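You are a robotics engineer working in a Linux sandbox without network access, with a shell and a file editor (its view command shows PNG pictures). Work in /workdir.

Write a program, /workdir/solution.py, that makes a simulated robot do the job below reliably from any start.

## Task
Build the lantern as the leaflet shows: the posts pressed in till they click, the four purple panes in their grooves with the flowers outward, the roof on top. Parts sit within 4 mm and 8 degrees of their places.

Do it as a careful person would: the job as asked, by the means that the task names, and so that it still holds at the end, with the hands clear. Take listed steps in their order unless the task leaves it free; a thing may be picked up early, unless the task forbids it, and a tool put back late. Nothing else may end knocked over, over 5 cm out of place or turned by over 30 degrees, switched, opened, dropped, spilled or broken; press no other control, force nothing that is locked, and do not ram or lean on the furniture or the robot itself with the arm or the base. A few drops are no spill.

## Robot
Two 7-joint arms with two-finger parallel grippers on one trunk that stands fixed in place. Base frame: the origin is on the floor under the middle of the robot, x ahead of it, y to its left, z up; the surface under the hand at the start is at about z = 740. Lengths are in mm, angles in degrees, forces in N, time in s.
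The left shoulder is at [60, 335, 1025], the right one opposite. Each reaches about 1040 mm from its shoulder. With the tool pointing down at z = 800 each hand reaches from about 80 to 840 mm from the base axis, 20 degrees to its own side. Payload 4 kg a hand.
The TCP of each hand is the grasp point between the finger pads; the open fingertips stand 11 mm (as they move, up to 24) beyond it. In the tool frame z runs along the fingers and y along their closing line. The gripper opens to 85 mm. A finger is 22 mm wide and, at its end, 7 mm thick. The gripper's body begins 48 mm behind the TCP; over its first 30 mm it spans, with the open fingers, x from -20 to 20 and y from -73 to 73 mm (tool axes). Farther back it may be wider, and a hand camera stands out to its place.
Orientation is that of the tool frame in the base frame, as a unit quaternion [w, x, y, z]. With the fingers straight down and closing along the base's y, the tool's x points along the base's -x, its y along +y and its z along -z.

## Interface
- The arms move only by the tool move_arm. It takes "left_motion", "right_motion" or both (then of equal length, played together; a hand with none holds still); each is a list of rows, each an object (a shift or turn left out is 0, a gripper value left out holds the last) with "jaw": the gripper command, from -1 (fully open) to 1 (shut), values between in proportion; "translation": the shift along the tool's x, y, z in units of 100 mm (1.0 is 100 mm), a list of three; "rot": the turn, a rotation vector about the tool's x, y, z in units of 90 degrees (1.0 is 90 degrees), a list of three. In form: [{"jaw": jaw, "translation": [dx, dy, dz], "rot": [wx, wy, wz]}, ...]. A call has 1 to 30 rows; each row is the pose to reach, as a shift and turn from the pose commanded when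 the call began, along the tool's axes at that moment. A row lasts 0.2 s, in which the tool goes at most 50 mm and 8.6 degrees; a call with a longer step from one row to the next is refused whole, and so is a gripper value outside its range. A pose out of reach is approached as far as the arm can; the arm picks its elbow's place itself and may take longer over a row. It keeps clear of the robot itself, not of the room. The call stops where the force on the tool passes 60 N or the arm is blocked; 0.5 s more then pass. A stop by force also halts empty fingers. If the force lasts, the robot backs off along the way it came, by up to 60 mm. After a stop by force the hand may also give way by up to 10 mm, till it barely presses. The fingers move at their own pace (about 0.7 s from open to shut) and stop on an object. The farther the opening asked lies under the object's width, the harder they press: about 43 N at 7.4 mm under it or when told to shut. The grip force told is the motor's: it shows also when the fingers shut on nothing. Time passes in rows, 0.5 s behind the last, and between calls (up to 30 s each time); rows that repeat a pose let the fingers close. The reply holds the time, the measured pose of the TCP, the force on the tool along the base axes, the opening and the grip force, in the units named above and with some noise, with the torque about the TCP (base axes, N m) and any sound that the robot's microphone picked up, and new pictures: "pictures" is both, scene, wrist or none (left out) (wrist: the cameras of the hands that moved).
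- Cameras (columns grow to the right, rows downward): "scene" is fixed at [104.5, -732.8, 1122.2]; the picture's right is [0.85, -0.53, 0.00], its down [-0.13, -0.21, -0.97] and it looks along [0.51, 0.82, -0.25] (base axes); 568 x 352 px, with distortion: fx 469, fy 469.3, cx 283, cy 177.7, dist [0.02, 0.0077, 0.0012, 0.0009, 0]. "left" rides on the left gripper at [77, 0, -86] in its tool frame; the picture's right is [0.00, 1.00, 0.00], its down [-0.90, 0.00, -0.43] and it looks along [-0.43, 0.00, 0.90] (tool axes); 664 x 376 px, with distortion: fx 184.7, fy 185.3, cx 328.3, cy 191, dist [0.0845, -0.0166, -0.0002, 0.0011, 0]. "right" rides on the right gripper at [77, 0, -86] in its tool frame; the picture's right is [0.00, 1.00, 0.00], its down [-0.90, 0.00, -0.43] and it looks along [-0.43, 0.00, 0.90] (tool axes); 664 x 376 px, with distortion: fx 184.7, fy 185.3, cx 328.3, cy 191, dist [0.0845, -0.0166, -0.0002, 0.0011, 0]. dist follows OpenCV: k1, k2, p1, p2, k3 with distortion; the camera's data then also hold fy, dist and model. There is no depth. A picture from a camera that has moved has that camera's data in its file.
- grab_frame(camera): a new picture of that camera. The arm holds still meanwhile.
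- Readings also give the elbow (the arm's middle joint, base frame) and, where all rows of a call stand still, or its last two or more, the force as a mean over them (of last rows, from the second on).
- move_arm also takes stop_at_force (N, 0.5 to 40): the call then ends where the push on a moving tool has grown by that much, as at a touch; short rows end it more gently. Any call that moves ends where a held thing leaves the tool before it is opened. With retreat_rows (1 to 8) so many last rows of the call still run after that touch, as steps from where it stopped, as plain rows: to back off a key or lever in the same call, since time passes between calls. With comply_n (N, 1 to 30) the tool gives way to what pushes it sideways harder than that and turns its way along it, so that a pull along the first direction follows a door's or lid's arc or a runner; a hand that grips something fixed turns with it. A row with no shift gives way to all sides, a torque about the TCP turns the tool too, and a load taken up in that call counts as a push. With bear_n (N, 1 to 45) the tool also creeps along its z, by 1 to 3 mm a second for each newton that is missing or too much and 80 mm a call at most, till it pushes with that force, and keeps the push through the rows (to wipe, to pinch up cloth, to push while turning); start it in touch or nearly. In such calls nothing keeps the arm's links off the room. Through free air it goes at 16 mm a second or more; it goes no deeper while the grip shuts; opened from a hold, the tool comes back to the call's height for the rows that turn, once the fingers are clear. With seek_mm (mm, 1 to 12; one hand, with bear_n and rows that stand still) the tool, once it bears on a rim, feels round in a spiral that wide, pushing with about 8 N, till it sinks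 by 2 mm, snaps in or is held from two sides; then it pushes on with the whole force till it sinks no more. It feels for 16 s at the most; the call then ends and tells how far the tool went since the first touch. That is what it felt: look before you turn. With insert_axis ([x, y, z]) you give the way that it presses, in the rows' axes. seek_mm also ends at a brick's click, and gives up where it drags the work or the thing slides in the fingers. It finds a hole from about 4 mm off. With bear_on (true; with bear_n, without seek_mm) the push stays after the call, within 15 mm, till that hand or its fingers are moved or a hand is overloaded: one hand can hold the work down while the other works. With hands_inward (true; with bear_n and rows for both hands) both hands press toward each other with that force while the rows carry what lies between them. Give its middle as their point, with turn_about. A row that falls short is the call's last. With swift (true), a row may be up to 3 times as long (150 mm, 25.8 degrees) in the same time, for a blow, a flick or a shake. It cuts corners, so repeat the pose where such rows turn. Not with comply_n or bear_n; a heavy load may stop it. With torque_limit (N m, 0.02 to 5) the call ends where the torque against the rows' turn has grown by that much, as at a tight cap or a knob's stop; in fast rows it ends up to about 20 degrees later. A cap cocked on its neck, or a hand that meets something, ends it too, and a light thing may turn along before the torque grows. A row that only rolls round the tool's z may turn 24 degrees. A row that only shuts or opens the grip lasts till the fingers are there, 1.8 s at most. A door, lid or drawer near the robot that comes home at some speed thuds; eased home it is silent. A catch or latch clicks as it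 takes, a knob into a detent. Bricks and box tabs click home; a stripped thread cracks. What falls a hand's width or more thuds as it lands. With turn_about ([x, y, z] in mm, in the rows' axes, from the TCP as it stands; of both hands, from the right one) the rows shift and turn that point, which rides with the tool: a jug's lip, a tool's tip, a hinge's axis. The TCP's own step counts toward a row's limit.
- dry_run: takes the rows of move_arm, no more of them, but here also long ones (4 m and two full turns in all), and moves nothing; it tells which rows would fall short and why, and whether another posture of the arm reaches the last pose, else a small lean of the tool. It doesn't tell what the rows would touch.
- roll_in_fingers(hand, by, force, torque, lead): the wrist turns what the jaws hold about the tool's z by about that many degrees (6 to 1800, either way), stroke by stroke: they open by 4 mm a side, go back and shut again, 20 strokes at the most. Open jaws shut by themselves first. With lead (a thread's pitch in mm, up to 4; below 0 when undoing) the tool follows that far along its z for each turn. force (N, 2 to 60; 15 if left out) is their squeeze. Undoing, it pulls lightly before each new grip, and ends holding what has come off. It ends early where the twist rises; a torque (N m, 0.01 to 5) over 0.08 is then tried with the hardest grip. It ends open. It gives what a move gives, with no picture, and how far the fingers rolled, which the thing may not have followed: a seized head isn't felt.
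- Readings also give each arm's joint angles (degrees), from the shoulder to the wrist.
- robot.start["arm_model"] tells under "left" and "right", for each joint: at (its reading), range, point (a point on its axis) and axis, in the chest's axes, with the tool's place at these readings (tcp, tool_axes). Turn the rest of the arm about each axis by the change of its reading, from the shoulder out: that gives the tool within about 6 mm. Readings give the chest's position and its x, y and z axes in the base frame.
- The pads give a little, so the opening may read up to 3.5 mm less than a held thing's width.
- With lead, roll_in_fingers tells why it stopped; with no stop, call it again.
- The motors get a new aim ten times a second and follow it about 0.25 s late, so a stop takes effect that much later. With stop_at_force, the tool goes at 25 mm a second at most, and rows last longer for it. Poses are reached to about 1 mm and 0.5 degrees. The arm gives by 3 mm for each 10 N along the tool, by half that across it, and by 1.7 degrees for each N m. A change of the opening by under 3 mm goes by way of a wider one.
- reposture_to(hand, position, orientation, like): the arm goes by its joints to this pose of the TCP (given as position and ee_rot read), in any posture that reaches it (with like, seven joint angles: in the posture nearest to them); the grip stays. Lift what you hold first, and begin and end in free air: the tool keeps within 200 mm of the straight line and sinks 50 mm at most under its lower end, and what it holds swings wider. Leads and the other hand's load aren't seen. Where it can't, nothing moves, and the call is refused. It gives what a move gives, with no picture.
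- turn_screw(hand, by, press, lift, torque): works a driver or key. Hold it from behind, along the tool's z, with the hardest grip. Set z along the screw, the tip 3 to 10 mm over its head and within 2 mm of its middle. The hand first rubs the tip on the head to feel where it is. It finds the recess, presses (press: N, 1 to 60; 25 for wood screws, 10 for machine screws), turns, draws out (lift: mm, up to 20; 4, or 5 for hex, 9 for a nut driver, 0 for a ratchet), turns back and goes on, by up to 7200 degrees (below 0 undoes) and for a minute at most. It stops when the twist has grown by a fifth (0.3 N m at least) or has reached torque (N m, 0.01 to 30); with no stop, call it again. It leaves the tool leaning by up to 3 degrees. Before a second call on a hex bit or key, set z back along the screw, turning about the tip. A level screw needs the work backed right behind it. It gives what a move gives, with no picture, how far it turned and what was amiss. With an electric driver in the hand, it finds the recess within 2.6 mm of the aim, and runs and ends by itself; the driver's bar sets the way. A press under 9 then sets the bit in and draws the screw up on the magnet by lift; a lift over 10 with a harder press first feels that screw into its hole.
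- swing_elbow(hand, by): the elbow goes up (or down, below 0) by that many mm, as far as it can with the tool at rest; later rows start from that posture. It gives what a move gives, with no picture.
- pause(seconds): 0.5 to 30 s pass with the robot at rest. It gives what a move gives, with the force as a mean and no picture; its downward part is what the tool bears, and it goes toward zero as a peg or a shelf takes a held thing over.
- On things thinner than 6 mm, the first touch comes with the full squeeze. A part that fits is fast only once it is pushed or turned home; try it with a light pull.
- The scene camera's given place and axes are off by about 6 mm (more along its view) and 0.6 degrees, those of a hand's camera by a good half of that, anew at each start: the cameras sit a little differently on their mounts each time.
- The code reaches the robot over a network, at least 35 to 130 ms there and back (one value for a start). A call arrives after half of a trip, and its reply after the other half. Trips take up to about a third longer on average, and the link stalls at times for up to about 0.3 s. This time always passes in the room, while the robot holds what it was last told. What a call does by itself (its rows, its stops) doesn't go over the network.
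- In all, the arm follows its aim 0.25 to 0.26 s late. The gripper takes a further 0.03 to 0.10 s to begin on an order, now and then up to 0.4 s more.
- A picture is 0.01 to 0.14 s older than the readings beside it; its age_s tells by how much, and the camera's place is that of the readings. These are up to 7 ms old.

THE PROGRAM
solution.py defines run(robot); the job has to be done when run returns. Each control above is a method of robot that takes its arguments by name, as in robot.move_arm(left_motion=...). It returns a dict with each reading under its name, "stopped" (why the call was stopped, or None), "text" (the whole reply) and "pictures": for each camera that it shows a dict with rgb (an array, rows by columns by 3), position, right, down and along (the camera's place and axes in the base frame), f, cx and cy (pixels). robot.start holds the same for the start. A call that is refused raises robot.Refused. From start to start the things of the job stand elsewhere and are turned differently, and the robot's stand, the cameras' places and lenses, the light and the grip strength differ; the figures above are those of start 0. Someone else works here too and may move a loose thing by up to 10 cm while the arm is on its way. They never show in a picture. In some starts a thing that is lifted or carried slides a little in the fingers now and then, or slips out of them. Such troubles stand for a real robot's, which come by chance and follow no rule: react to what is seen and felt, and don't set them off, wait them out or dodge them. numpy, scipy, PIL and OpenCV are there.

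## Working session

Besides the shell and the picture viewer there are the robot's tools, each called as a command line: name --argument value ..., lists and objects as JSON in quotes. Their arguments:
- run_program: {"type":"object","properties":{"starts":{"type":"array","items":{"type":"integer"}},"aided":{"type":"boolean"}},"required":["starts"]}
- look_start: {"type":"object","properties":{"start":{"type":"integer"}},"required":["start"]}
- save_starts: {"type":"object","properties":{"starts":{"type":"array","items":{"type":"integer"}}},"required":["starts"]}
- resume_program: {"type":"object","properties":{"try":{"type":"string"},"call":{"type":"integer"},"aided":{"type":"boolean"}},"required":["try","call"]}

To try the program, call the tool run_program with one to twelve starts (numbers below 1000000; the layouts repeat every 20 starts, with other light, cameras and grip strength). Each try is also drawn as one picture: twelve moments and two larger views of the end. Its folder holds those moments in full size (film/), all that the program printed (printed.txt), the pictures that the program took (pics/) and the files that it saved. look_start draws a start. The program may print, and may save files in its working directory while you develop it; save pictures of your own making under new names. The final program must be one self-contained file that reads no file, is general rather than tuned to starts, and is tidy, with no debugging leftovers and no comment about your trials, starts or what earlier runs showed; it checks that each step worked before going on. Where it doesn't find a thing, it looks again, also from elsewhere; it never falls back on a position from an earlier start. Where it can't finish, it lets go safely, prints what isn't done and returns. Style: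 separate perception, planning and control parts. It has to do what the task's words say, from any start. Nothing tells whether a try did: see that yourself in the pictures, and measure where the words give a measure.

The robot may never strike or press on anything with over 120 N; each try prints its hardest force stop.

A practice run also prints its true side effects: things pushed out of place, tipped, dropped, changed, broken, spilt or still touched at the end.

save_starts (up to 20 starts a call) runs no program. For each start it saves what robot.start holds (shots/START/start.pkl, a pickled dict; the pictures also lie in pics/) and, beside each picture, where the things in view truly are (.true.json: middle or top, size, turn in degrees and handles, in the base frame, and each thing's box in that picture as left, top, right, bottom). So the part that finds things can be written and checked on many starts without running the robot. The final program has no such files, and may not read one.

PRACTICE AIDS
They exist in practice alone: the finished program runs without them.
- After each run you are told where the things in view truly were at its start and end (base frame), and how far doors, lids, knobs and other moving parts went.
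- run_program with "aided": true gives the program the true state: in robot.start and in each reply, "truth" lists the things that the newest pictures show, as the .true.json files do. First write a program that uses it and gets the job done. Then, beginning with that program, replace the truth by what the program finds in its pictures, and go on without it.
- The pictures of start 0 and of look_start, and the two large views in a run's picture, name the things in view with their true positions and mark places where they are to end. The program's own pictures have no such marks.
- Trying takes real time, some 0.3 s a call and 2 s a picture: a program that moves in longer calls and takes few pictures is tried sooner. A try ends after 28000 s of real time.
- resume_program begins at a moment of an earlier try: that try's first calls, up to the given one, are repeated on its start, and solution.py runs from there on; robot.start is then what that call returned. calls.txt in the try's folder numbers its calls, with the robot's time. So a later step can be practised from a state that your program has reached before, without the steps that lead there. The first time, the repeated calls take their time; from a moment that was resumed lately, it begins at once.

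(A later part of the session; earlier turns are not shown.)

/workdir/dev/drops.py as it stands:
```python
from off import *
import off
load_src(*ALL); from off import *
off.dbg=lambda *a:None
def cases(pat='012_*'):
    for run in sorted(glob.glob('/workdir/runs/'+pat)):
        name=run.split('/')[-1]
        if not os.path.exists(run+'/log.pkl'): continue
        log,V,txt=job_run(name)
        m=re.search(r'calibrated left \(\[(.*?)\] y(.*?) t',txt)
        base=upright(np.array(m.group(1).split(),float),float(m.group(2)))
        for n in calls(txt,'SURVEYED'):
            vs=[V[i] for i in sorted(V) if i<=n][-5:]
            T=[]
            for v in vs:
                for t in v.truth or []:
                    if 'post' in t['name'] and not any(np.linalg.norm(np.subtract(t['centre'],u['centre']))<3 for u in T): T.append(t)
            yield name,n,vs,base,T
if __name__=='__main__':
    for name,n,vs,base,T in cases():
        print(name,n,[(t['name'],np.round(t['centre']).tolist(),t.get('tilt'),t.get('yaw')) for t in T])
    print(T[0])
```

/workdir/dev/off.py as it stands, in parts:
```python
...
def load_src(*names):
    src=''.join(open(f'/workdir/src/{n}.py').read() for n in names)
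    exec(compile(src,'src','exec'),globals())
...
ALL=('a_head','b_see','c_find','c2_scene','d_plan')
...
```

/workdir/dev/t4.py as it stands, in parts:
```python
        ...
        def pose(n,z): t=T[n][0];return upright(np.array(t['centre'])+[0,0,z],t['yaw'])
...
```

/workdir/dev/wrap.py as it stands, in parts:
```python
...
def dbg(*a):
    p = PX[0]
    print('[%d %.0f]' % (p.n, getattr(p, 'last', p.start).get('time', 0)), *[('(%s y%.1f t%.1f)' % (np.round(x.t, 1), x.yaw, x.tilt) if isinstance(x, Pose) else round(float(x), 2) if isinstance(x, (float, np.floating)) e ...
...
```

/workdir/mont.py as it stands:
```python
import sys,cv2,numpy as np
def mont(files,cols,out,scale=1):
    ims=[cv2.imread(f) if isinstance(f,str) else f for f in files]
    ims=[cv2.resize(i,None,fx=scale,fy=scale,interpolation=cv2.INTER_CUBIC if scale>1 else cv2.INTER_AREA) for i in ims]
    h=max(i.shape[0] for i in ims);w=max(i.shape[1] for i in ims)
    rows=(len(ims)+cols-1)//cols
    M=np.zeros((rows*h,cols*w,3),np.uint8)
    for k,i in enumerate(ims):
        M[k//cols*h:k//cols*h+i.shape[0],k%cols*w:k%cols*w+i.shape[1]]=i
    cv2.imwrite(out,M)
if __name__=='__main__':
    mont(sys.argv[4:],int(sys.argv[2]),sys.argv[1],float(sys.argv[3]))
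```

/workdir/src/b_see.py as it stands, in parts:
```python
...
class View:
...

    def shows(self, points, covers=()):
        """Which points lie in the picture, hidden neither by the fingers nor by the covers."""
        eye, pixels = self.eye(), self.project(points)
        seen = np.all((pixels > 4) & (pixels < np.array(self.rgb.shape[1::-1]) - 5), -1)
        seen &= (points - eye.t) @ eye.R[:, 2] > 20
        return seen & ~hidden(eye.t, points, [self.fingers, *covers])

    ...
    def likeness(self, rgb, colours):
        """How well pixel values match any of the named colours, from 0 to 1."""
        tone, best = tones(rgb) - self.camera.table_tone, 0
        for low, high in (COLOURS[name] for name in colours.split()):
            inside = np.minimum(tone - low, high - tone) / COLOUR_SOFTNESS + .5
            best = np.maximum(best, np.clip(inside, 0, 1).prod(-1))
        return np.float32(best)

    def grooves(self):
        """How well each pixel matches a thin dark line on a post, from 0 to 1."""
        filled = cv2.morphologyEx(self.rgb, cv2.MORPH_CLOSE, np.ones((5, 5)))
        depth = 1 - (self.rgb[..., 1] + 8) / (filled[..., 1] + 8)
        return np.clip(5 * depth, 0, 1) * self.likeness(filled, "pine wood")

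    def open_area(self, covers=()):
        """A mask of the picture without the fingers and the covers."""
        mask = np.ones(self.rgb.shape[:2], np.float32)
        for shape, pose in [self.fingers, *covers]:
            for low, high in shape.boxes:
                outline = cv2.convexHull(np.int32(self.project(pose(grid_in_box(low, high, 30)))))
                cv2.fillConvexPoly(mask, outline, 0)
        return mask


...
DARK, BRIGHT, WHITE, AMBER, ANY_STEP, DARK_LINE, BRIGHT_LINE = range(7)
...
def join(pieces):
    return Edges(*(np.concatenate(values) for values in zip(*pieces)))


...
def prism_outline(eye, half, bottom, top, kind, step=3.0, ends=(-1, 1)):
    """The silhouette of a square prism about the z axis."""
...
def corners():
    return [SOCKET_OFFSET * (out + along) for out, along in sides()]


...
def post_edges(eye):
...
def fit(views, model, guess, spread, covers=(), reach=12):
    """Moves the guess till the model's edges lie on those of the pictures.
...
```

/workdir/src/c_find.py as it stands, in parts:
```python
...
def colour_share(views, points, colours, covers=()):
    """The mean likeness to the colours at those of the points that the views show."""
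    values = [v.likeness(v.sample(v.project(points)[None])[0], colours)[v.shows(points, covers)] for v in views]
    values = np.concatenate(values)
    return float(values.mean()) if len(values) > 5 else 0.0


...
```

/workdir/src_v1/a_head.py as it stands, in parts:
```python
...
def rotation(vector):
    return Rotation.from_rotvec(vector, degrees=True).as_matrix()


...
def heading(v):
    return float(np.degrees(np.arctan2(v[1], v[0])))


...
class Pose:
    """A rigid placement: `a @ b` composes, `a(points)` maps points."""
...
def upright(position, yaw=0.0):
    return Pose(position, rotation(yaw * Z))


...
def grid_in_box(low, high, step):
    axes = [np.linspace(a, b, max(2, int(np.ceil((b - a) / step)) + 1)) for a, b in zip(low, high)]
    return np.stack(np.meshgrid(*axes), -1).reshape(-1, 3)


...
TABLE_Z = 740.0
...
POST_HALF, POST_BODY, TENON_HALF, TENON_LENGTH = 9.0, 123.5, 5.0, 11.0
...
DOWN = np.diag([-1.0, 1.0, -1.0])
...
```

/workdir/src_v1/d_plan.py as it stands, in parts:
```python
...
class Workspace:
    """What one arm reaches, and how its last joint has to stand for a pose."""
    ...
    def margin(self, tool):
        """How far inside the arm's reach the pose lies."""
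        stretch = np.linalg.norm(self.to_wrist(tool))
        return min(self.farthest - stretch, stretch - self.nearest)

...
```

```bash
cd /workdir; cp src_v1/c_find.py src/c_find.py; python3 - <<'E'
def sub(f,a,b,n=1):
    s=open(f).read();assert s.count(a)>=1,(f,a);open(f,'w').write(s.replace(a,b) if n==0 else s.replace(a,b,n))
s=open('src/b_see.py').read()
i=s.index('    def grooves(self):');j=s.index('    def open_area(')
open('src/b_see.py','w').write(s[:i]+s[j:])
sub('src/b_see.py','''    def shows(self, points, covers=()):''','''    def cast(self, pixels, z):
        """Where the sight lines through the pixels reach the height z."""
        flat = cv2.undistortPoints(((pixels - self.centre) / self.focal)[:, None], np.eye(3), self.distortion)
        eye = self.eye()
        rays = np.column_stack([flat[:, 0], np.ones(len(pixels))]) @ eye.R.T
        return eye.t + rays * (z - eye.t[2]) / np.minimum(rays[:, 2:], -1e-3)

    def shows(self, points, covers=()):''')
E
cd dev; cat > fallen.py <<'E'
END_FOR_END = Pose(-POST_BODY * Z, rotation(180 * Y))


def fallen_post_edges(eye):
    """A post seen from its side shows both its ends and its tenon."""
    pieces = [post_edges(eye)] + prism_outline(eye, POST_HALF, -1, 0, ANY_STEP, 2.0, ends=(1,))
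    return join(pieces + prism_outline(eye, TENON_HALF, -POST_BODY - TENON_LENGTH, -POST_BODY, ANY_STEP, 2.0, ends=(-1,)))


def groove_guesses(view, covers):
    """Poses of lying posts that would explain the picture's thin dark lines on pale wood."""
    filled = cv2.morphologyEx(view.rgb, cv2.MORPH_CLOSE, np.ones((5, 5)))
    depth = 1 - (view.rgb[..., 1] + 8) / (filled[..., 1] + 8)
    marks = depth * view.likeness(filled, "pine wood") * view.open_area(covers) > .1
    lines, guesses = cv2.HoughLinesP(np.uint8(marks), 1, np.pi / 180, 25, minLineLength=25, maxLineGap=4), []
    for ends in np.reshape([] if lines is None else lines, (-1, 2, 2)):
        a, b = view.cast(ends, TABLE_Z + 26)
        middle = upright((a + b) / 2 - POST_HALF * Z, heading(a - b))
        flanks = [middle(grid_in_box((-35, y, POST_HALF), (35, y, POST_HALF), 7)) for y in (-5, 5)]
        if 80 < np.linalg.norm(a - b) < 150 and min(colour_share([view], f, "pine wood") for f in flanks) > .6:
            guesses.append(middle @ Pose(POST_BODY / 2 * X, rotation(90 * Y)))
    return guesses


def pin_vote(views, post):
    """Above zero if the brass pin is at the top of the pose, below zero if it is at the other end."""
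    pin = grid_in_box((-1, -1, 3), (1, 1, 7), 2)
    return colour_share(views, post(pin), "brass") - colour_share(views, (post @ END_FOR_END)(pin), "brass")
E
cat > t15.py <<'E'
from drops import *
exec(open('fallen.py').read(),off.__dict__);from off import *
for k,(name,n,vs,base,T) in enumerate(cases()):
    if n<55 and name!='012_start4': continue
    L=[t for t in T if t['name']=='grooved post' and abs(t['tilt']-90)<25 and t['centre'][2]>700]
    t0=time.time()
    print(name,n,[(t['centre'],t['tilt']) for t in L])
    G=[]
    for v in vs:
        for g in groove_guesses(v,()):
            if not any(np.linalg.norm(g(-62*Z)-h(-62*Z))<8 for h in G): G.append(g)
    for g in G:
        fs=[]
        for gg in (g,g@END_FOR_END):
            f=fit(vs,fallen_post_edges,gg,(9,6,8,3,7,5))
            fs.append(fit(vs,fallen_post_edges,f.pose,(4,3,4,2,4,8),reach=6))
        f=max(fs,key=lambda f:f.support)
        c=f.pose(-63*Z);d=[np.linalg.norm(c-t['centre']) for t in L]+[999]
        print('    ','#%d'%np.argmin(d) if min(d)<30 else 'X ',np.round(c-L[np.argmin(d)]['centre'],1) if min(d)<30 else np.round(c),'tilt %.0f'%f.pose.tilt,'sup %.2f %.2f'%tuple(sorted([x.support for x in fs])[::-1]),'vote %.2f'%pin_vote(vs,f.pose),'views',sum(len(p.points)>30 for p in f.probes))
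    print('  t',time.time()-t0)
E
timeout 560 python3 t15.py
```

```text
012_start0 56 [([531.0, 167.0, 749.0], 90), ([463.0, 199.0, 749.0], 90), ([695.0, 187.0, 764.0], 90)]
     #0 [1.4 1.6 0.7] tilt 90 sup 0.82 0.77 vote 0.67 views 4
     #1 [1.6 0.9 0.4] tilt 91 sup 0.81 0.74 vote 0.76 views 4
     #2 [ 0.7  0.4 -0.9] tilt 90 sup 0.81 0.73 vote 0.31 views 4
     X  [750. 141. 761.] tilt 89 sup 0.38 0.35 vote 0.00 views 4
     X  [528. 306. 761.] tilt 91 sup 0.32 0.30 vote 0.00 views 5
     X  [264. 400. 742.] tilt 92 sup 0.33 0.30 vote 0.00 views 5
     X  [1117.  547.  738.] tilt 83 sup 0.44 0.35 vote 0.00 views 4
     #1 [7.1 7.7 2.9] tilt 87 sup 0.63 0.62 vote 0.03 views 4
     X  [273. 397. 748.] tilt 91 sup 0.30 0.30 vote 0.00 views 5
     #1 [1.5 0.9 0.3] tilt 91 sup 0.82 0.67 vote 0.77 views 4
     X  [1121.  497.  735.] tilt 83 sup 0.42 0.26 vote 0.00 views 4
     X  [953. 645. 776.] tilt 97 sup 0.52 0.45 vote 0.00 views 2
     X  [276. 541. 750.] tilt 86 sup 0.23 0.22 vote 0.00 views 5
     X  [276. 514. 759.] tilt 98 sup 0.20 0.20 vote 0.00 views 5
     X  [954. 658. 778.] tilt 93 sup 0.46 0.44 vote 0.00 views 2
     #1 [1.5 0.9 0.3] tilt 91 sup 0.82 0.62 vote 0.77 views 4
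     #0 [1.4 1.6 0.7] tilt 90 sup 0.82 0.70 vote 0.67 views 4
     #1 [7.2 7.7 2.8] tilt 88 sup 0.63 0.63 vote 0.05 views 4
     #0 [1.5 1.7 0.9] tilt 90 sup 0.83 0.77 vote 0.65 views 4
     #2 [ 0.7  0.4 -0.9] tilt 90 sup 0.81 0.73 vote 0.31 views 4
     #0 [1.4 1.6 0.7] tilt 90 sup 0.82 0.76 vote 0.67 views 4
     X  [502. 323. 761.] tilt 96 sup 0.34 0.31 vote 0.00 views 5
     #1 [1.4 0.8 0.2] tilt 91 sup 0.82 0.63 vote 0.78 views 4
     X  [275. 256. 758.] tilt 97 sup 0.23 0.22 vote 0.00 views 5
     X  [1076. -426.  759.] tilt 90 sup 0.50 0.50 vote 0.00 views 1
     X  [303. 235. 793.] tilt 98 sup 0.30 0.21 vote 0.00 views 4
     X  [750. 110. 740.] tilt 87 sup 0.37 0.36 vote 0.00 views 4
     X  [516. 344. 761.] tilt 96 sup 0.33 0.28 vote 0.03 views 5
     X  [749. 127. 740.] tilt 89 sup 0.34 0.33 vote 0.00 views 4
     X  [497. 309. 753.] tilt 95 sup 0.33 0.31 vote -0.02 views 5
     #2 [ 0.7  0.4 -0.9] tilt 90 sup 0.81 0.73 vote 0.31 views 4
  t 22.905590772628784
012_start1 66 [([322.0, 248.0, 764.0], 103), ([333.0, 121.0, 761.0], 79)]
     X  [650. 164. 743.] tilt 90 sup 0.32 0.21 vote 0.00 views 4
     #1 [-3.2 -2.6 -0.8] tilt 100 sup 0.74 0.73 vote 0.00 views 4
     #0 [ 0.4 -0.7  1.3] tilt 103 sup 0.79 0.70 vote 0.32 views 5
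     X  [650. 163. 743.] tilt 90 sup 0.32 0.22 vote 0.00 views 4
     #0 [ 0.4 -0.7  1.3] tilt 103 sup 0.79 0.68 vote 0.33 views 5
     #0 [-5.5 -7.8 -0.3] tilt 103 sup 0.66 0.56 vote 0.00 views 5
     X  [910. 649. 756.] tilt 79 sup 0.60 0.58 vote 0.00 views 2
     X  [861. 658. 779.] tilt 86 sup 0.57 0.52 vote 0.00 views 1
     X  [907. 666. 762.] tilt 89 sup 0.45 0.42 vote 0.00 views 2
     X  [909. 652. 747.] tilt 96 sup 0.55 0.44 vote 0.00 views 1
     #0 [ 0.4 -0.7  1.3] tilt 103 sup 0.79 0.69 vote 0.33 views 5
     X  [721. 215. 769.] tilt 71 sup 0.39 0.26 vote 0.00 views 4
     #0 [ 0.4 -0.8  1.3] tilt 103 sup 0.79 0.64 vote 0.32 views 5
     X  [703.  23. 757.] tilt 86 sup 0.27 0.23 vote 0.00 views 2
     X  [661. 145. 774.] tilt 91 sup 0.37 0.37 vote 0.00 views 4
     X  [1023.  526.  734.] tilt 86 sup 0.44 0.38 vote 0.00 views 4
     X  [707. -89. 743.] tilt 86 sup 0.45 0.31 vote 0.00 views 1
     X  [696.   6. 767.] tilt 89 sup 0.42 0.33 vote 0.00 views 2
     X  [ 985. -345.  755.] tilt 89 sup 0.54 0.52 vote 0.00 views 1
  t 11.265042066574097
012_start12 65 [([460.0, 57.0, 767.0], 90), ([263.0, 70.0, 749.0], 90), ([460.0, -138.0, 763.0], 96), ([340.0, 60.0, 749.0], 90)]
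     X  [954. 477. 745.] tilt 89 sup 0.30 0.29 vote 0.00 views 4
     X  [843. 596. 740.] tilt 90 sup 0.45 0.42 vote 0.00 views 2
     X  [849. 571. 774.] tilt 101 sup 0.42 0.41 vote 0.00 views 2
     X  [854. 609. 763.] tilt 100 sup 0.56 0.53 vote 0.00 views 2
     X  [878. 619. 737.] tilt 83 sup 0.57 0.45 vote 0.00 views 2
     X  [863. 603. 745.] tilt 80 sup 0.61 0.60 vote 0.00 views 2
     X  [855. 616. 761.] tilt 93 sup 0.49 0.49 vote 0.00 views 2
     X  [838. 584. 750.] tilt 89 sup 0.41 0.37 vote 0.00 views 2
     X  [977. 485. 729.] tilt 87 sup 0.41 0.37 vote 0.00 views 4
     #1 [-1.  -1.1  3.6] tilt 88 sup 0.81 0.77 vote 0.46 views 3
     #0 [-0.   0.   2.5] tilt 90 sup 0.96 0.82 vote 0.62 views 3
     #3 [-2.5 -0.3  0.8] tilt 91 sup 0.92 0.78 vote 0.69 views 3
     #0 [-0.   0.   2.5] tilt 90 sup 0.96 0.82 vote 0.62 views 3
     #1 [-1.1 -1.1  3.4] tilt 88 sup 0.81 0.74 vote 0.47 views 3
     #1 [-0.1 -3.3  3.3] tilt 93 sup 0.84 0.81 vote -0.41 views 3
     X  [970. 448. 734.] tilt 84 sup 0.33 0.26 vote 0.00 views 4
     #0 [-0.   0.   2.5] tilt 90 sup 0.96 0.82 vote 0.62 views 3
     X  [598. -90. 753.] tilt 91 sup 0.58 0.40 vote 0.00 views 1
     #2 [ 0.5 -5.2 -9.5] tilt 94 sup 0.97 0.79 vote 0.25 views 1
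     X  [597.  56. 749.] tilt 80 sup 0.37 0.33 vote 0.00 views 2
     #0 [ 7.3 -8.   4.3] tilt 91 sup 0.82 0.68 vote 0.00 views 2
     X  [589.  -8. 756.] tilt 86 sup 0.50 0.49 vote 0.00 views 2
     #3 [-2.5 -0.3  0.8] tilt 91 sup 0.92 0.72 vote 0.69 views 3
     X  [ 618. -278.  763.] tilt 90 sup 0.46 0.38 vote 0.00 views 1
     #0 [-0.   0.   2.5] tilt 90 sup 0.96 0.73 vote 0.62 views 3
  t 13.110216856002808
012_start14 66 [([315.0, -88.0, 767.0], 90), ([169.0, 245.0, 752.0], 92), ([393.0, 379.0, 764.0], 90), ([376.0, -33.0, 770.0], 86)]
     #1 [-0.7  1.3 -2.7] tilt 92 sup 0.79 0.71 vote 0.00 views 4
     #2 [ 0.4  0.4 -0.4] tilt 91 sup 0.89 0.81 vote 0.08 views 5
     X  [972. 486. 739.] tilt 87 sup 0.42 0.36 vote 0.00 views 4
     X  [864. 612. 755.] tilt 91 sup 0.53 0.49 vote 0.00 views 2
     X  [717. 114. 761.] tilt 79 sup 0.30 0.27 vote 0.00 views 4
     X  [616.  37. 756.] tilt 92 sup 0.46 0.37 vote 0.00 views 3
     X  [667. 100. 749.] tilt 89 sup 0.35 0.34 vote 0.00 views 3
     X  [972. 465. 738.] tilt 87 sup 0.41 0.36 vote 0.00 views 4
     X  [661. 100. 753.] tilt 93 sup 0.36 0.24 vote 0.00 views 3
     #3 [ 0.3 -1.2  1.6] tilt 90 sup 0.98 0.82 vote 0.82 views 2
     #2 [ 0.4  0.4 -0.4] tilt 91 sup 0.89 0.71 vote 0.08 views 5
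     #2 [ 0.4  0.4 -0.4] tilt 91 sup 0.89 0.81 vote 0.08 views 5
     X  [ 637. -143.  773.] tilt 90 sup 0.47 0.46 vote 0.00 views 1
  t 8.167499303817749
012_start3 65 [([600.0, 42.0, 767.0], 90), ([557.0, 518.0, 764.0], 96), ([639.0, 224.0, 749.0], 90)]
     #2 [ 1.1 -0.6 -0.6] tilt 90 sup 0.88 0.76 vote 0.44 views 4
     #2 [ 1.1 -0.6 -0.6] tilt 90 sup 0.88 0.75 vote 0.44 views 4
     X  [843. 202. 738.] tilt 89 sup 0.36 0.34 vote 0.00 views 4
     X  [-154.   91.  757.] tilt 87 sup 0.44 0.38 vote 0.00 views 2
     X  [295. 428. 761.] tilt 98 sup 0.27 0.26 vote 0.00 views 5
     X  [273. 432. 755.] tilt 88 sup 0.27 0.22 vote 0.00 views 5
     X  [320. 117. 763.] tilt 92 sup 0.25 0.25 vote 0.00 views 3
     X  [331. 382. 745.] tilt 90 sup 0.22 0.15 vote 0.00 views 5
     X  [-165.  577.  761.] tilt 88 sup 0.26 0.24 vote 0.00 views 3
     X  [326. 581. 750.] tilt 83 sup 0.24 0.23 vote 0.00 views 4
     #1 [ 1.3  0.2 -0.4] tilt 96 sup 0.76 0.72 vote 0.10 views 3
     X  [864. 309. 750.] tilt 80 sup 0.24 0.18 vote 0.00 views 5
     X  [324. 551. 763.] tilt 93 sup 0.22 0.21 vote 0.00 views 5
     X  [224. 503. 771.] tilt 90 sup 0.15 0.14 vote 0.00 views 5
     X  [-70. 475. 763.] tilt 93 sup 0.26 0.16 vote 0.00 views 4
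     X  [999. 754. 782.] tilt 92 sup 0.56 0.55 vote 0.00 views 1
     #2 [-5.1  4.8 -0.9] tilt 90 sup 0.76 0.55 vote 0.00 views 5
     X  [905. 157. 755.] tilt 98 sup 0.30 0.30 vote 0.00 views 4
     X  [1040.  340.  764.] tilt 100 sup 0.34 0.23 vote 0.00 views 2
     X  [948. 258. 780.] tilt 93 sup 0.42 0.41 vote 0.00 views 2
     #2 [ 1.1 -0.6 -0.6] tilt 90 sup 0.88 0.79 vote 0.44 views 4
     X  [1142.  275.  751.] tilt 87 sup 0.37 0.34 vote 0.00 views 2
     X  [1022.  164.  760.] tilt 87 sup 0.28 0.25 vote 0.00 views 2
     X  [1033.  142.  759.] tilt 96 sup 0.27 0.26 vote 0.00 views 2
     X  [940. 266. 762.] tilt 86 sup 0.24 0.20 vote 0.00 views 4
     #2 [ 1.1 -0.6 -0.6] tilt 90 sup 0.88 0.80 vote 0.44 views 4
     X  [375. 410. 746.] tilt 88 sup 0.29 0.27 vote 0.00 views 5
     X  [1175.  362.  762.] tilt 93 sup 0.40 0.27 vote 0.00 views 2
     X  [374. 347. 742.] tilt 87 sup 0.27 0.25 vote 0.00 views 5
     #0 [ 1.2 -0.8 -2.8] tilt 92 sup 0.83 0.71 vote 1.00 views 2
     #2 [-5.   4.8 -0.9] tilt 91 sup 0.75 0.55 vote 0.00 views 5
     X  [842. 228. 737.] tilt 89 sup 0.36 0.35 vote 0.00 views 5
     X  [989. 267. 750.] tilt 90 sup 0.42 0.39 vote 0.00 views 2
     X  [1147.  557.  752.] tilt 88 sup 0.28 0.26 vote 0.00 views 4
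     X  [213. 269. 747.] tilt 87 sup 0.39 0.35 vote 0.00 views 5
     X  [321. 293. 748.] tilt 91 sup 0.27 0.22 vote 0.00 views 5
     X  [376. -86. 739.] tilt 80 sup 0.64 0.62 vote 0.00 views 1
     #2 [-4.3  4.1 -0.7] tilt 89 sup 0.77 0.75 vote 0.05 views 4
     X  [269. 293. 748.] tilt 89 sup 0.22 0.19 vote 0.00 views 5
     X  [324. 268. 777.] tilt 90 sup 0.29 0.26 vote 0.00 views 5
     X  [820. 156. 758.] tilt 89 sup 0.26 0.25 vote 0.00 views 4
  t 21.68669605255127
012_start4 25 []
     X  [584. 131. 744.] tilt 88 sup 0.32 0.32 vote 0.00 views 4
     X  [492. 120. 760.] tilt 93 sup 0.32 0.31 vote 0.00 views 4
     X  [586. 229. 756.] tilt 97 sup 0.33 0.29 vote 0.10 views 4
     X  [491. 107. 766.] tilt 101 sup 0.35 0.35 vote 0.00 views 4
     X  [374. 125. 742.] tilt 89 sup 0.35 0.32 vote 0.00 views 4
     X  [484. 227. 733.] tilt 71 sup 0.33 0.30 vote 0.04 views 4
     X  [992. 546. 780.] tilt 92 sup 0.39 0.37 vote 0.00 views 4
     X  [999. 559. 778.] tilt 93 sup 0.41 0.38 vote 0.00 views 3
     X  [919. 132. 734.] tilt 85 sup 0.37 0.22 vote 0.00 views 4
     X  [1015.  549.  769.] tilt 91 sup 0.46 0.42 vote 0.00 views 4
     X  [1054.  551.  756.] tilt 96 sup 0.44 0.43 vote 0.00 views 4
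     X  [822.  44. 746.] tilt 88 sup 0.33 0.27 vote 0.00 views 3
     X  [1134.  441.  760.] tilt 89 sup 0.35 0.32 vote 0.00 views 2
     X  [568. 259. 772.] tilt 96 sup 0.31 0.30 vote -0.05 views 5
     X  [480. 271. 749.] tilt 90 sup 0.31 0.29 vote 0.00 views 5
     X  [289. 204. 784.] tilt 90 sup 0.24 0.23 vote 0.00 views 4
     X  [ 829. -133.  764.] tilt 92 sup 0.53 0.28 vote 0.00 views 1
     X  [ 378. -148.  766.] tilt 96 sup 0.61 0.53 vote 0.00 views 1
     X  [1113. -458.  763.] tilt 92 sup 0.48 0.45 vote 0.00 views 1
     X  [479. 271. 749.] tilt 90 sup 0.31 0.29 vote 0.00 views 5
     X  [215. 162. 750.] tilt 89 sup 0.36 0.28 vote 0.00 views 4
     X  [571. 262. 761.] tilt 99 sup 0.29 0.26 vote 0.00 views 5
     X  [566. 187. 746.] tilt 90 sup 0.33 0.31 vote 0.00 views 4
     X  [ 829. -101.  760.] tilt 87 sup 0.54 0.38 vote 0.00 views 1
     X  [553. 171. 745.] tilt 83 sup 0.35 0.31 vote 0.02 views 4
  t 10.39042067527771
012_start4 40 [([619.0, 73.0, 749.0], 90)]
     X  [586.  82. 748.] tilt 86 sup 0.58 0.46 vote 0.00 views 3
     X  [586. 227. 753.] tilt 88 sup 0.31 0.27 vote -0.17 views 4
     X  [492. 119. 770.] tilt 93 sup 0.34 0.31 vote 0.00 views 4
     X  [591. 129. 742.] tilt 88 sup 0.34 0.27 vote 0.02 views 4
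     X  [491. 124. 755.] tilt 92 sup 0.35 0.34 vote 0.00 views 4
     X  [589.  81. 749.] tilt 89 sup 0.58 0.48 vote 0.00 views 3
     X  [984. 543. 789.] tilt 93 sup 0.42 0.33 vote 0.00 views 4
     X  [1018.  551.  767.] tilt 92 sup 0.50 0.46 vote 0.00 views 4
     X  [1056.  548.  757.] tilt 86 sup 0.43 0.41 vote 0.00 views 4
     #0 [-4.   0.6  0.6] tilt 87 sup 0.72 0.56 vote 0.26 views 3
     #0 [ 2.3 -1.3 -0.7] tilt 91 sup 0.76 0.68 vote 0.36 views 3
     #0 [ 1.9 -1.2 -0.8] tilt 90 sup 0.76 0.59 vote 0.39 views 3
     X  [1143.  413.  755.] tilt 89 sup 0.36 0.33 vote 0.00 views 2
     X  [321. 226. 746.] tilt 89 sup 0.31 0.28 vote 0.00 views 4
     X  [271. 219. 759.] tilt 87 sup 0.23 0.19 vote 0.00 views 4
     X  [1117. -464.  760.] tilt 90 sup 0.46 0.43 vote 0.00 views 1
     X  [ 834. -111.  776.] tilt 90 sup 0.29 0.28 vote 0.00 views 1
     X  [562. 182. 741.] tilt 85 sup 0.37 0.30 vote -0.02 views 4
     X  [ 829. -106.  780.] tilt 90 sup 0.35 0.28 vote 0.00 views 1
     X  [571. 262. 765.] tilt 96 sup 0.32 0.27 vote 0.00 views 5
     X  [552. 173. 746.] tilt 86 sup 0.31 0.31 vote 0.02 views 4
  t 12.03319787979126
012_start4 54 [([619.0, 73.0, 749.0], 90)]
     #0 [-6.8  1.3 -1. ] tilt 90 sup 0.61 0.59 vote 0.00 views 3
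     X  [547. 200. 753.] tilt 95 sup 0.39 0.36 vote 0.00 views 4
     X  [550. 198. 791.] tilt 106 sup 0.38 0.34 vote 0.00 views 4
     X  [588. 242. 758.] tilt 83 sup 0.33 0.28 vote -0.10 views 4
     X  [492. 118. 772.] tilt 96 sup 0.34 0.32 vote 0.00 views 4
     X  [556. 225. 751.] tilt 81 sup 0.33 0.32 vote 0.00 views 5
     X  [498. 121. 754.] tilt 86 sup 0.34 0.33 vote 0.00 views 4
     X  [594. 245. 754.] tilt 99 sup 0.31 0.28 vote 0.11 views 5
     X  [591. 245. 762.] tilt 100 sup 0.32 0.31 vote 0.07 views 5
     X  [991. 543. 781.] tilt 93 sup 0.40 0.32 vote 0.00 views 4
     X  [997. 567. 780.] tilt 92 sup 0.40 0.39 vote 0.00 views 4
     X  [511. 190. 764.] tilt 100 sup 0.37 0.34 vote 0.00 views 4
     X  [1014.  549.  770.] tilt 92 sup 0.45 0.43 vote 0.00 views 4
     #0 [-1.8 -0.1 -0.3] tilt 89 sup 0.74 0.61 vote 0.25 views 3
     #0 [ 2.2 -1.3 -0.7] tilt 92 sup 0.78 0.70 vote 0.38 views 3
     X  [546. 205. 765.] tilt 99 sup 0.48 0.43 vote -0.23 views 4
     X  [1141.  414.  756.] tilt 90 sup 0.31 0.30 vote 0.00 views 2
     #0 [-6.8  1.3 -1. ] tilt 89 sup 0.61 0.56 vote 0.00 views 3
     X  [295. 226. 745.] tilt 91 sup 0.27 0.26 vote 0.00 views 4
     X  [547. 205. 761.] tilt 94 sup 0.42 0.39 vote -0.20 views 4
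     X  [296. 226. 745.] tilt 90 sup 0.27 0.24 vote 0.00 views 4
     X  [ 830. -126.  781.] tilt 91 sup 0.30 0.29 vote 0.00 views 1
     X  [552. 238. 762.] tilt 96 sup 0.30 0.25 vote 0.00 views 5
     X  [869. 131. 778.] tilt 104 sup 0.33 0.24 vote 0.00 views 4
     X  [375. 173. 743.] tilt 90 sup 0.36 0.33 vote 0.00 views 4
  t 13.534081935882568
012_start6 64 [([356.0, 251.0, 757.0], 90), ([285.0, -96.0, 749.0], 90), ([265.0, 87.0, 756.0], 103), ([362.0, 147.0, 749.0], 90)]
     X  [703. 144. 766.] tilt 90 sup 0.30 0.30 vote 0.00 views 4
     #2 [-3.6 -0.8  1.2] tilt 104 sup 0.77 0.70 vote 0.20 views 3
     #3 [-1.  -1.7  1.7] tilt 90 sup 0.82 0.77 vote 0.00 views 4
     X  [762. 114. 748.] tilt 88 sup 0.28 0.23 vote 0.00 views 4
     #0 [-1.3 -0.6  0.8] tilt 90 sup 0.84 0.76 vote 0.03 views 5
     X  [704. 131. 763.] tilt 87 sup 0.39 0.37 vote 0.00 views 4
     X  [704. 157. 767.] tilt 90 sup 0.30 0.29 vote 0.00 views 4
     X  [758. 256. 769.] tilt 109 sup 0.30 0.26 vote 0.00 views 5
     X  [862. 667. 777.] tilt 89 sup 0.50 0.48 vote 0.00 views 1
     X  [897. 645. 780.] tilt 104 sup 0.54 0.53 vote 0.00 views 2
     X  [388. 175. 751.] tilt 90 sup 0.59 0.55 vote 0.00 views 4
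     #3 [-1.  -1.6  1.7] tilt 90 sup 0.82 0.76 vote 0.00 views 4
     X  [795.  68. 768.] tilt 93 sup 0.29 0.23 vote 0.00 views 3
     X  [888. 111. 756.] tilt 89 sup 0.33 0.32 vote 0.00 views 3
     #3 [-1.  -1.5  1.6] tilt 90 sup 0.82 0.77 vote 0.00 views 4
     X  [809. 202. 759.] tilt 93 sup 0.31 0.23 vote 0.00 views 4
     #3 [-1.  -1.7  1.7] tilt 90 sup 0.82 0.76 vote 0.00 views 4
     X  [795.  77. 762.] tilt 91 sup 0.33 0.28 vote 0.00 views 4
     X  [ 983. -333.  757.] tilt 90 sup 0.48 0.38 vote 0.00 views 1
     #2 [-3.7 -0.8  1.2] tilt 104 sup 0.77 0.56 vote 0.18 views 3
  t 11.168202877044678
012_start7 64 [([354.0, 403.0, 757.0], 90), ([351.0, 117.0, 749.0], 90)]
     X  [708. 129. 764.] tilt 89 sup 0.38 0.34 vote 0.00 views 4
     #1 [-1.8  0.1 -0.1] tilt 90 sup 0.87 0.81 vote 0.59 views 4
     X  [706. 147. 766.] tilt 90 sup 0.33 0.33 vote 0.00 views 4
     #0 [-0.8  0.9  0.1] tilt 90 sup 0.76 0.71 vote 0.00 views 5
     X  [1067.  569.  738.] tilt 84 sup 0.43 0.41 vote 0.00 views 4
     X  [913. 668. 776.] tilt 89 sup 0.50 0.45 vote 0.00 views 2
     X  [393. 267. 738.] tilt 89 sup 0.39 0.36 vote 0.01 views 5
     X  [722. 137. 752.] tilt 90 sup 0.45 0.38 vote 0.00 views 4
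     #1 [-1.8  0.1 -0. ] tilt 89 sup 0.87 0.81 vote 0.59 views 4
     X  [425. 300. 756.] tilt 84 sup 0.33 0.28 vote 0.00 views 5
     #1 [-1.8  0.1 -0.1] tilt 89 sup 0.87 0.81 vote 0.59 views 4
     X  [443. 309. 753.] tilt 89 sup 0.36 0.31 vote 0.00 views 5
     #1 [-1.8  0.1 -0. ] tilt 89 sup 0.87 0.76 vote 0.59 views 4
     X  [707.  94. 768.] tilt 89 sup 0.34 0.33 vote 0.00 views 4
     X  [1046. -383.  747.] tilt 85 sup 0.48 0.47 vote 0.00 views 1
     X  [1031. -400.  756.] tilt 87 sup 0.53 0.47 vote 0.00 views 1
  t 9.306590557098389
012_start8 55 [([518.0, 172.0, 749.0], 90), ([620.0, 46.0, 769.0], 90)]
     X  [265. 537. 749.] tilt 86 sup 0.23 0.18 vote 0.00 views 5
     X  [279. 512. 765.] tilt 92 sup 0.31 0.30 vote 0.00 views 5
     X  [279. 512. 765.] tilt 92 sup 0.31 0.29 vote 0.00 views 5
     X  [958. 664. 776.] tilt 87 sup 0.51 0.47 vote 0.00 views 2
     X  [275. 536. 757.] tilt 98 sup 0.27 0.26 vote 0.00 views 5
     #0 [ 2.3  5.5 -0.1] tilt 91 sup 0.84 0.74 vote -0.26 views 3
     X  [802. 172. 770.] tilt 89 sup 0.44 0.37 vote 0.00 views 3
     X  [272. 443. 745.] tilt 88 sup 0.28 0.27 vote 0.00 views 5
     X  [1115.  493.  738.] tilt 85 sup 0.37 0.34 vote 0.00 views 4
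     #1 [ 1.4 -1.2 -0.5] tilt 90 sup 0.86 0.77 vote 0.00 views 2
     X  [795. 164. 764.] tilt 89 sup 0.42 0.38 vote 0.00 views 3
     X  [270. 338. 747.] tilt 84 sup 0.29 0.27 vote 0.00 views 5
     #0 [ 0.4 -0.8  0.1] tilt 89 sup 0.85 0.83 vote 0.69 views 3
     X  [1093.  495.  755.] tilt 89 sup 0.38 0.37 vote 0.00 views 4
     X  [803.  56. 762.] tilt 85 sup 0.35 0.34 vote 0.00 views 2
     #1 [ 11.1 -12.8  -0.8] tilt 90 sup 0.79 0.69 vote 0.00 views 2
     X  [558. 304. 741.] tilt 91 sup 0.34 0.32 vote 0.16 views 5
     X  [567. 395. 760.] tilt 87 sup 0.34 0.30 vote 0.08 views 5
     X  [ 777. -103.  769.] tilt 88 sup 0.57 0.50 vote 0.00 views 1
     X  [282. 239. 780.] tilt 96 sup 0.40 0.36 vote 0.00 views 3
     #0 [ 0.4 -0.8  0.1] tilt 89 sup 0.85 0.75 vote 0.69 views 3
     X  [785.  89. 748.] tilt 87 sup 0.37 0.35 vote 0.00 views 3
     X  [1088. -379.  752.] tilt 88 sup 0.51 0.45 vote 0.00 views 1
     X  [1083. -345.  755.] tilt 89 sup 0.57 0.53 vote 0.00 views 1
  t 15.22911810874939
012_start8 68 [([518.0, 172.0, 749.0], 90), ([620.0, 46.0, 769.0], 90), ([458.0, 281.0, 770.0], 90)]
     #0 [ 0.5 -1.2  0.1] tilt 90 sup 0.85 0.82 vote 0.80 views 4
     X  [582. 382. 771.] tilt 91 sup 0.36 0.35 vote 0.00 views 5
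     #2 [-0.5 -0.4 -0.1] tilt 90 sup 0.85 0.76 vote 0.24 views 5
     X  [276. 418. 757.] tilt 81 sup 0.31 0.27 vote 0.00 views 5
     X  [798. 175. 738.] tilt 89 sup 0.41 0.37 vote 0.00 views 4
     X  [581. 380. 769.] tilt 98 sup 0.37 0.33 vote -0.02 views 5
     X  [586. 381. 757.] tilt 91 sup 0.36 0.34 vote 0.00 views 5
     X  [274. 515. 753.] tilt 95 sup 0.23 0.23 vote 0.00 views 5
     #2 [-0.5 -0.4 -0.2] tilt 90 sup 0.85 0.76 vote 0.24 views 5
     X  [947. 656. 781.] tilt 93 sup 0.47 0.47 vote 0.00 views 2
     X  [1012.  652.  752.] tilt 87 sup 0.48 0.47 vote 0.00 views 2
     X  [805. 172. 765.] tilt 89 sup 0.45 0.43 vote 0.00 views 4
     #0 [ 0.5 -1.2  0. ] tilt 90 sup 0.85 0.82 vote 0.80 views 4
     #0 [ 0.5 -1.2  0. ] tilt 90 sup 0.85 0.83 vote 0.80 views 4
     X  [272. 425. 742.] tilt 97 sup 0.31 0.29 vote 0.00 views 5
     X  [324. 380. 739.] tilt 89 sup 0.31 0.28 vote 0.00 views 5
     #1 [ 1.3 -1.2 -0.3] tilt 90 sup 0.86 0.76 vote 0.00 views 2
     X  [564. 394. 759.] tilt 93 sup 0.35 0.35 vote -0.12 views 5
     X  [273. 236. 752.] tilt 95 sup 0.24 0.23 vote 0.00 views 4
     X  [775. -96. 771.] tilt 89 sup 0.60 0.55 vote 0.00 views 1
     X  [791. 100. 742.] tilt 86 sup 0.40 0.30 vote 0.00 views 4
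     #2 [-0.5 -0.4 -0.2] tilt 90 sup 0.85 0.75 vote 0.24 views 5
     #0 [ 0.5 -1.2  0. ] tilt 90 sup 0.85 0.82 vote 0.80 views 4
     #2 [-0.5 -0.4 -0.2] tilt 90 sup 0.85 0.56 vote 0.24 views 5
  t 14.829344034194946
012_start9 65 [([481.0, 197.0, 754.0], 94), ([533.0, 27.0, 761.0], 100), ([496.0, 345.0, 765.0], 82), ([587.0, 84.0, 749.0], 90)]
     #0 [ 1.2 -0.4  0.8] tilt 94 sup 0.86 0.75 vote 0.53 views 4
     #3 [-21.9  19.4  -2.8] tilt 89 sup 0.58 0.50 vote 0.00 views 4
     X  [667. 175. 738.] tilt 89 sup 0.39 0.34 vote 0.00 views 4
     #2 [-1.   1.   0.5] tilt 82 sup 0.71 0.63 vote 0.11 views 5
     #0 [-2.9  6.1  1.1] tilt 86 sup 0.70 0.58 vote 0.00 views 4
     #0 [ 1.2 -0.4  0.8] tilt 94 sup 0.86 0.70 vote 0.53 views 4
     #1 [-1.  -2.9  1.9] tilt 101 sup 0.69 0.67 vote 0.00 views 2
     #3 [-16.2  14.9  -2.8] tilt 87 sup 0.62 0.56 vote -0.37 views 4
     #3 [ 0.9  1.3 -2.4] tilt 89 sup 0.76 0.56 vote 0.18 views 4
     X  [667. 168. 737.] tilt 89 sup 0.40 0.29 vote 0.00 views 4
     X  [ 979. -373.  758.] tilt 88 sup 0.48 0.35 vote 0.00 views 1
     #3 [ 1.   1.2 -2.4] tilt 90 sup 0.76 0.63 vote 0.18 views 4
     #1 [-2.3 -2.6  2.5] tilt 99 sup 0.67 0.57 vote 0.00 views 2
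  t 6.825498819351196
```

```bash
cd /workdir/dev; cat > t16.py <<'E'
from off import *
import off
load_src(*ALL); from off import *
off.dbg=lambda *a:None
R={}
for run in sorted(glob.glob('/workdir/runs/01[01]_*')):
    txt=open(run+'/dbg.txt').read()
    for m in re.finditer(r'inspect (\w+) \(\[(.*?)\] y(.*?) t(.*?)\) (\S+) (\d+)',txt):
        R.setdefault(m.group(1),[]).append([*map(float,m.group(2).split()),*map(float,m.groups()[2:])])
np.set_printoptions(precision=1,suppress=True,linewidth=200)
for k,v in R.items():
    v=np.array(v);v[:,5]*=100;print(k,len(v),'min',v.min(0),'max',v.max(0),'sup5%',np.sort(v[:,5])[:4])
for run in sorted(glob.glob('/workdir/runs/01[01]_*')):
    txt=open(run+'/dbg.txt').read();log=pickle.load(open(run+'/log.pkl','rb'))
    m=re.findall(r'track \(\[(.*?)\] y(.*?) t',txt)
    if not m: continue
    base=upright(np.array(m[-1][0].split(),float),float(m[-1][1]));W=Workspace(log[0][2],'right')
    print(run[-2:],np.round(base.t[:2]),np.array([W.margin(base@Pose(c+(POST_BODY-12+25)*Z,DOWN)) for c in corners()]),end=' | ')
print(W.nearest,W.farthest)
E
timeout 300 python3 t16.py
```

```text
post 64 min [ -0.3  -0.6  -0.1  -0.5   0.   86.  123. ] max [  0.7   0.4   0.9   0.7   0.4 100.  123. ] sup5% [86. 89. 91. 91.]
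candle 16 min [ -0.4  -0.3  -1.4  -0.    1.8  87.  121. ] max [  2.    0.7   0.8  -0.    3.7  98.  126. ] sup5% [87. 87. 87. 88.]
shade 16 min [ -0.7  -2.1  -1.6   0.    0.1  84.  166. ] max [  1.4   1.4   0.6   0.    1.8  95.  171. ] sup5% [84. 84. 86. 86.]
pane 52 min [-2.7 -3.1 -1.6 -1.5  0.  68.  57. ] max [ 2.3  2.2  0.5  3.3  9.4 99.  92. ] sup5% [68. 74. 75. 75.]
roof 13 min [ -0.9  -0.6   0.9  -0.4   0.   93.  184. ] max [  1.2   1.    1.6   0.3   0.5 100.  192. ] sup5% [93. 96. 96. 98.]
40 [544.  14.] [ 41.2 165.  151.9  30.4] | 41 [365.  18.] [141.7 228.8 172.4 187.2] | 42 [552.  -8.] [ 42.9 165.6 169.2  45.9] | 43 [512.  72.] [ 33.1 157.  137.4  17. ] | 44 [516. -32.] [145.9 236.1 143.3  64.3] | 45 [518. -73.] [ 96.3 216.5 227.4 105. ] | 46 [425.   6.] [121.5 234.4 216.7 135.7] | 47 [472.  69.] [ 88.3 202.2 139.   35.4] | 48 [559.  -3.] [ 16.1 128.3 174.3  54.3] | 49 [432.  86.] [ 57.9 172.7 208.9  87.5] | 50 [533.  35.] [ 26.5 147.7 162.6  38.7] | 51 [532.  43.] [ 22.5 143.6 159.7  35.7] | 52 [427. -15.] [136.3 218.7 208.5 144.4] | 53 [432.  56.] [ 79.3 195.9 224.7 102.7] | 54 [359. -72.] [210.6 105.4 177.  206. ] | 56 [490.  64.] [ 22.9 112.2 197.   95.6] | 57 [565.  -8.] [ 91.4 192.  106.1  17.6] | 251.30385895732093 725.2515909525368
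```

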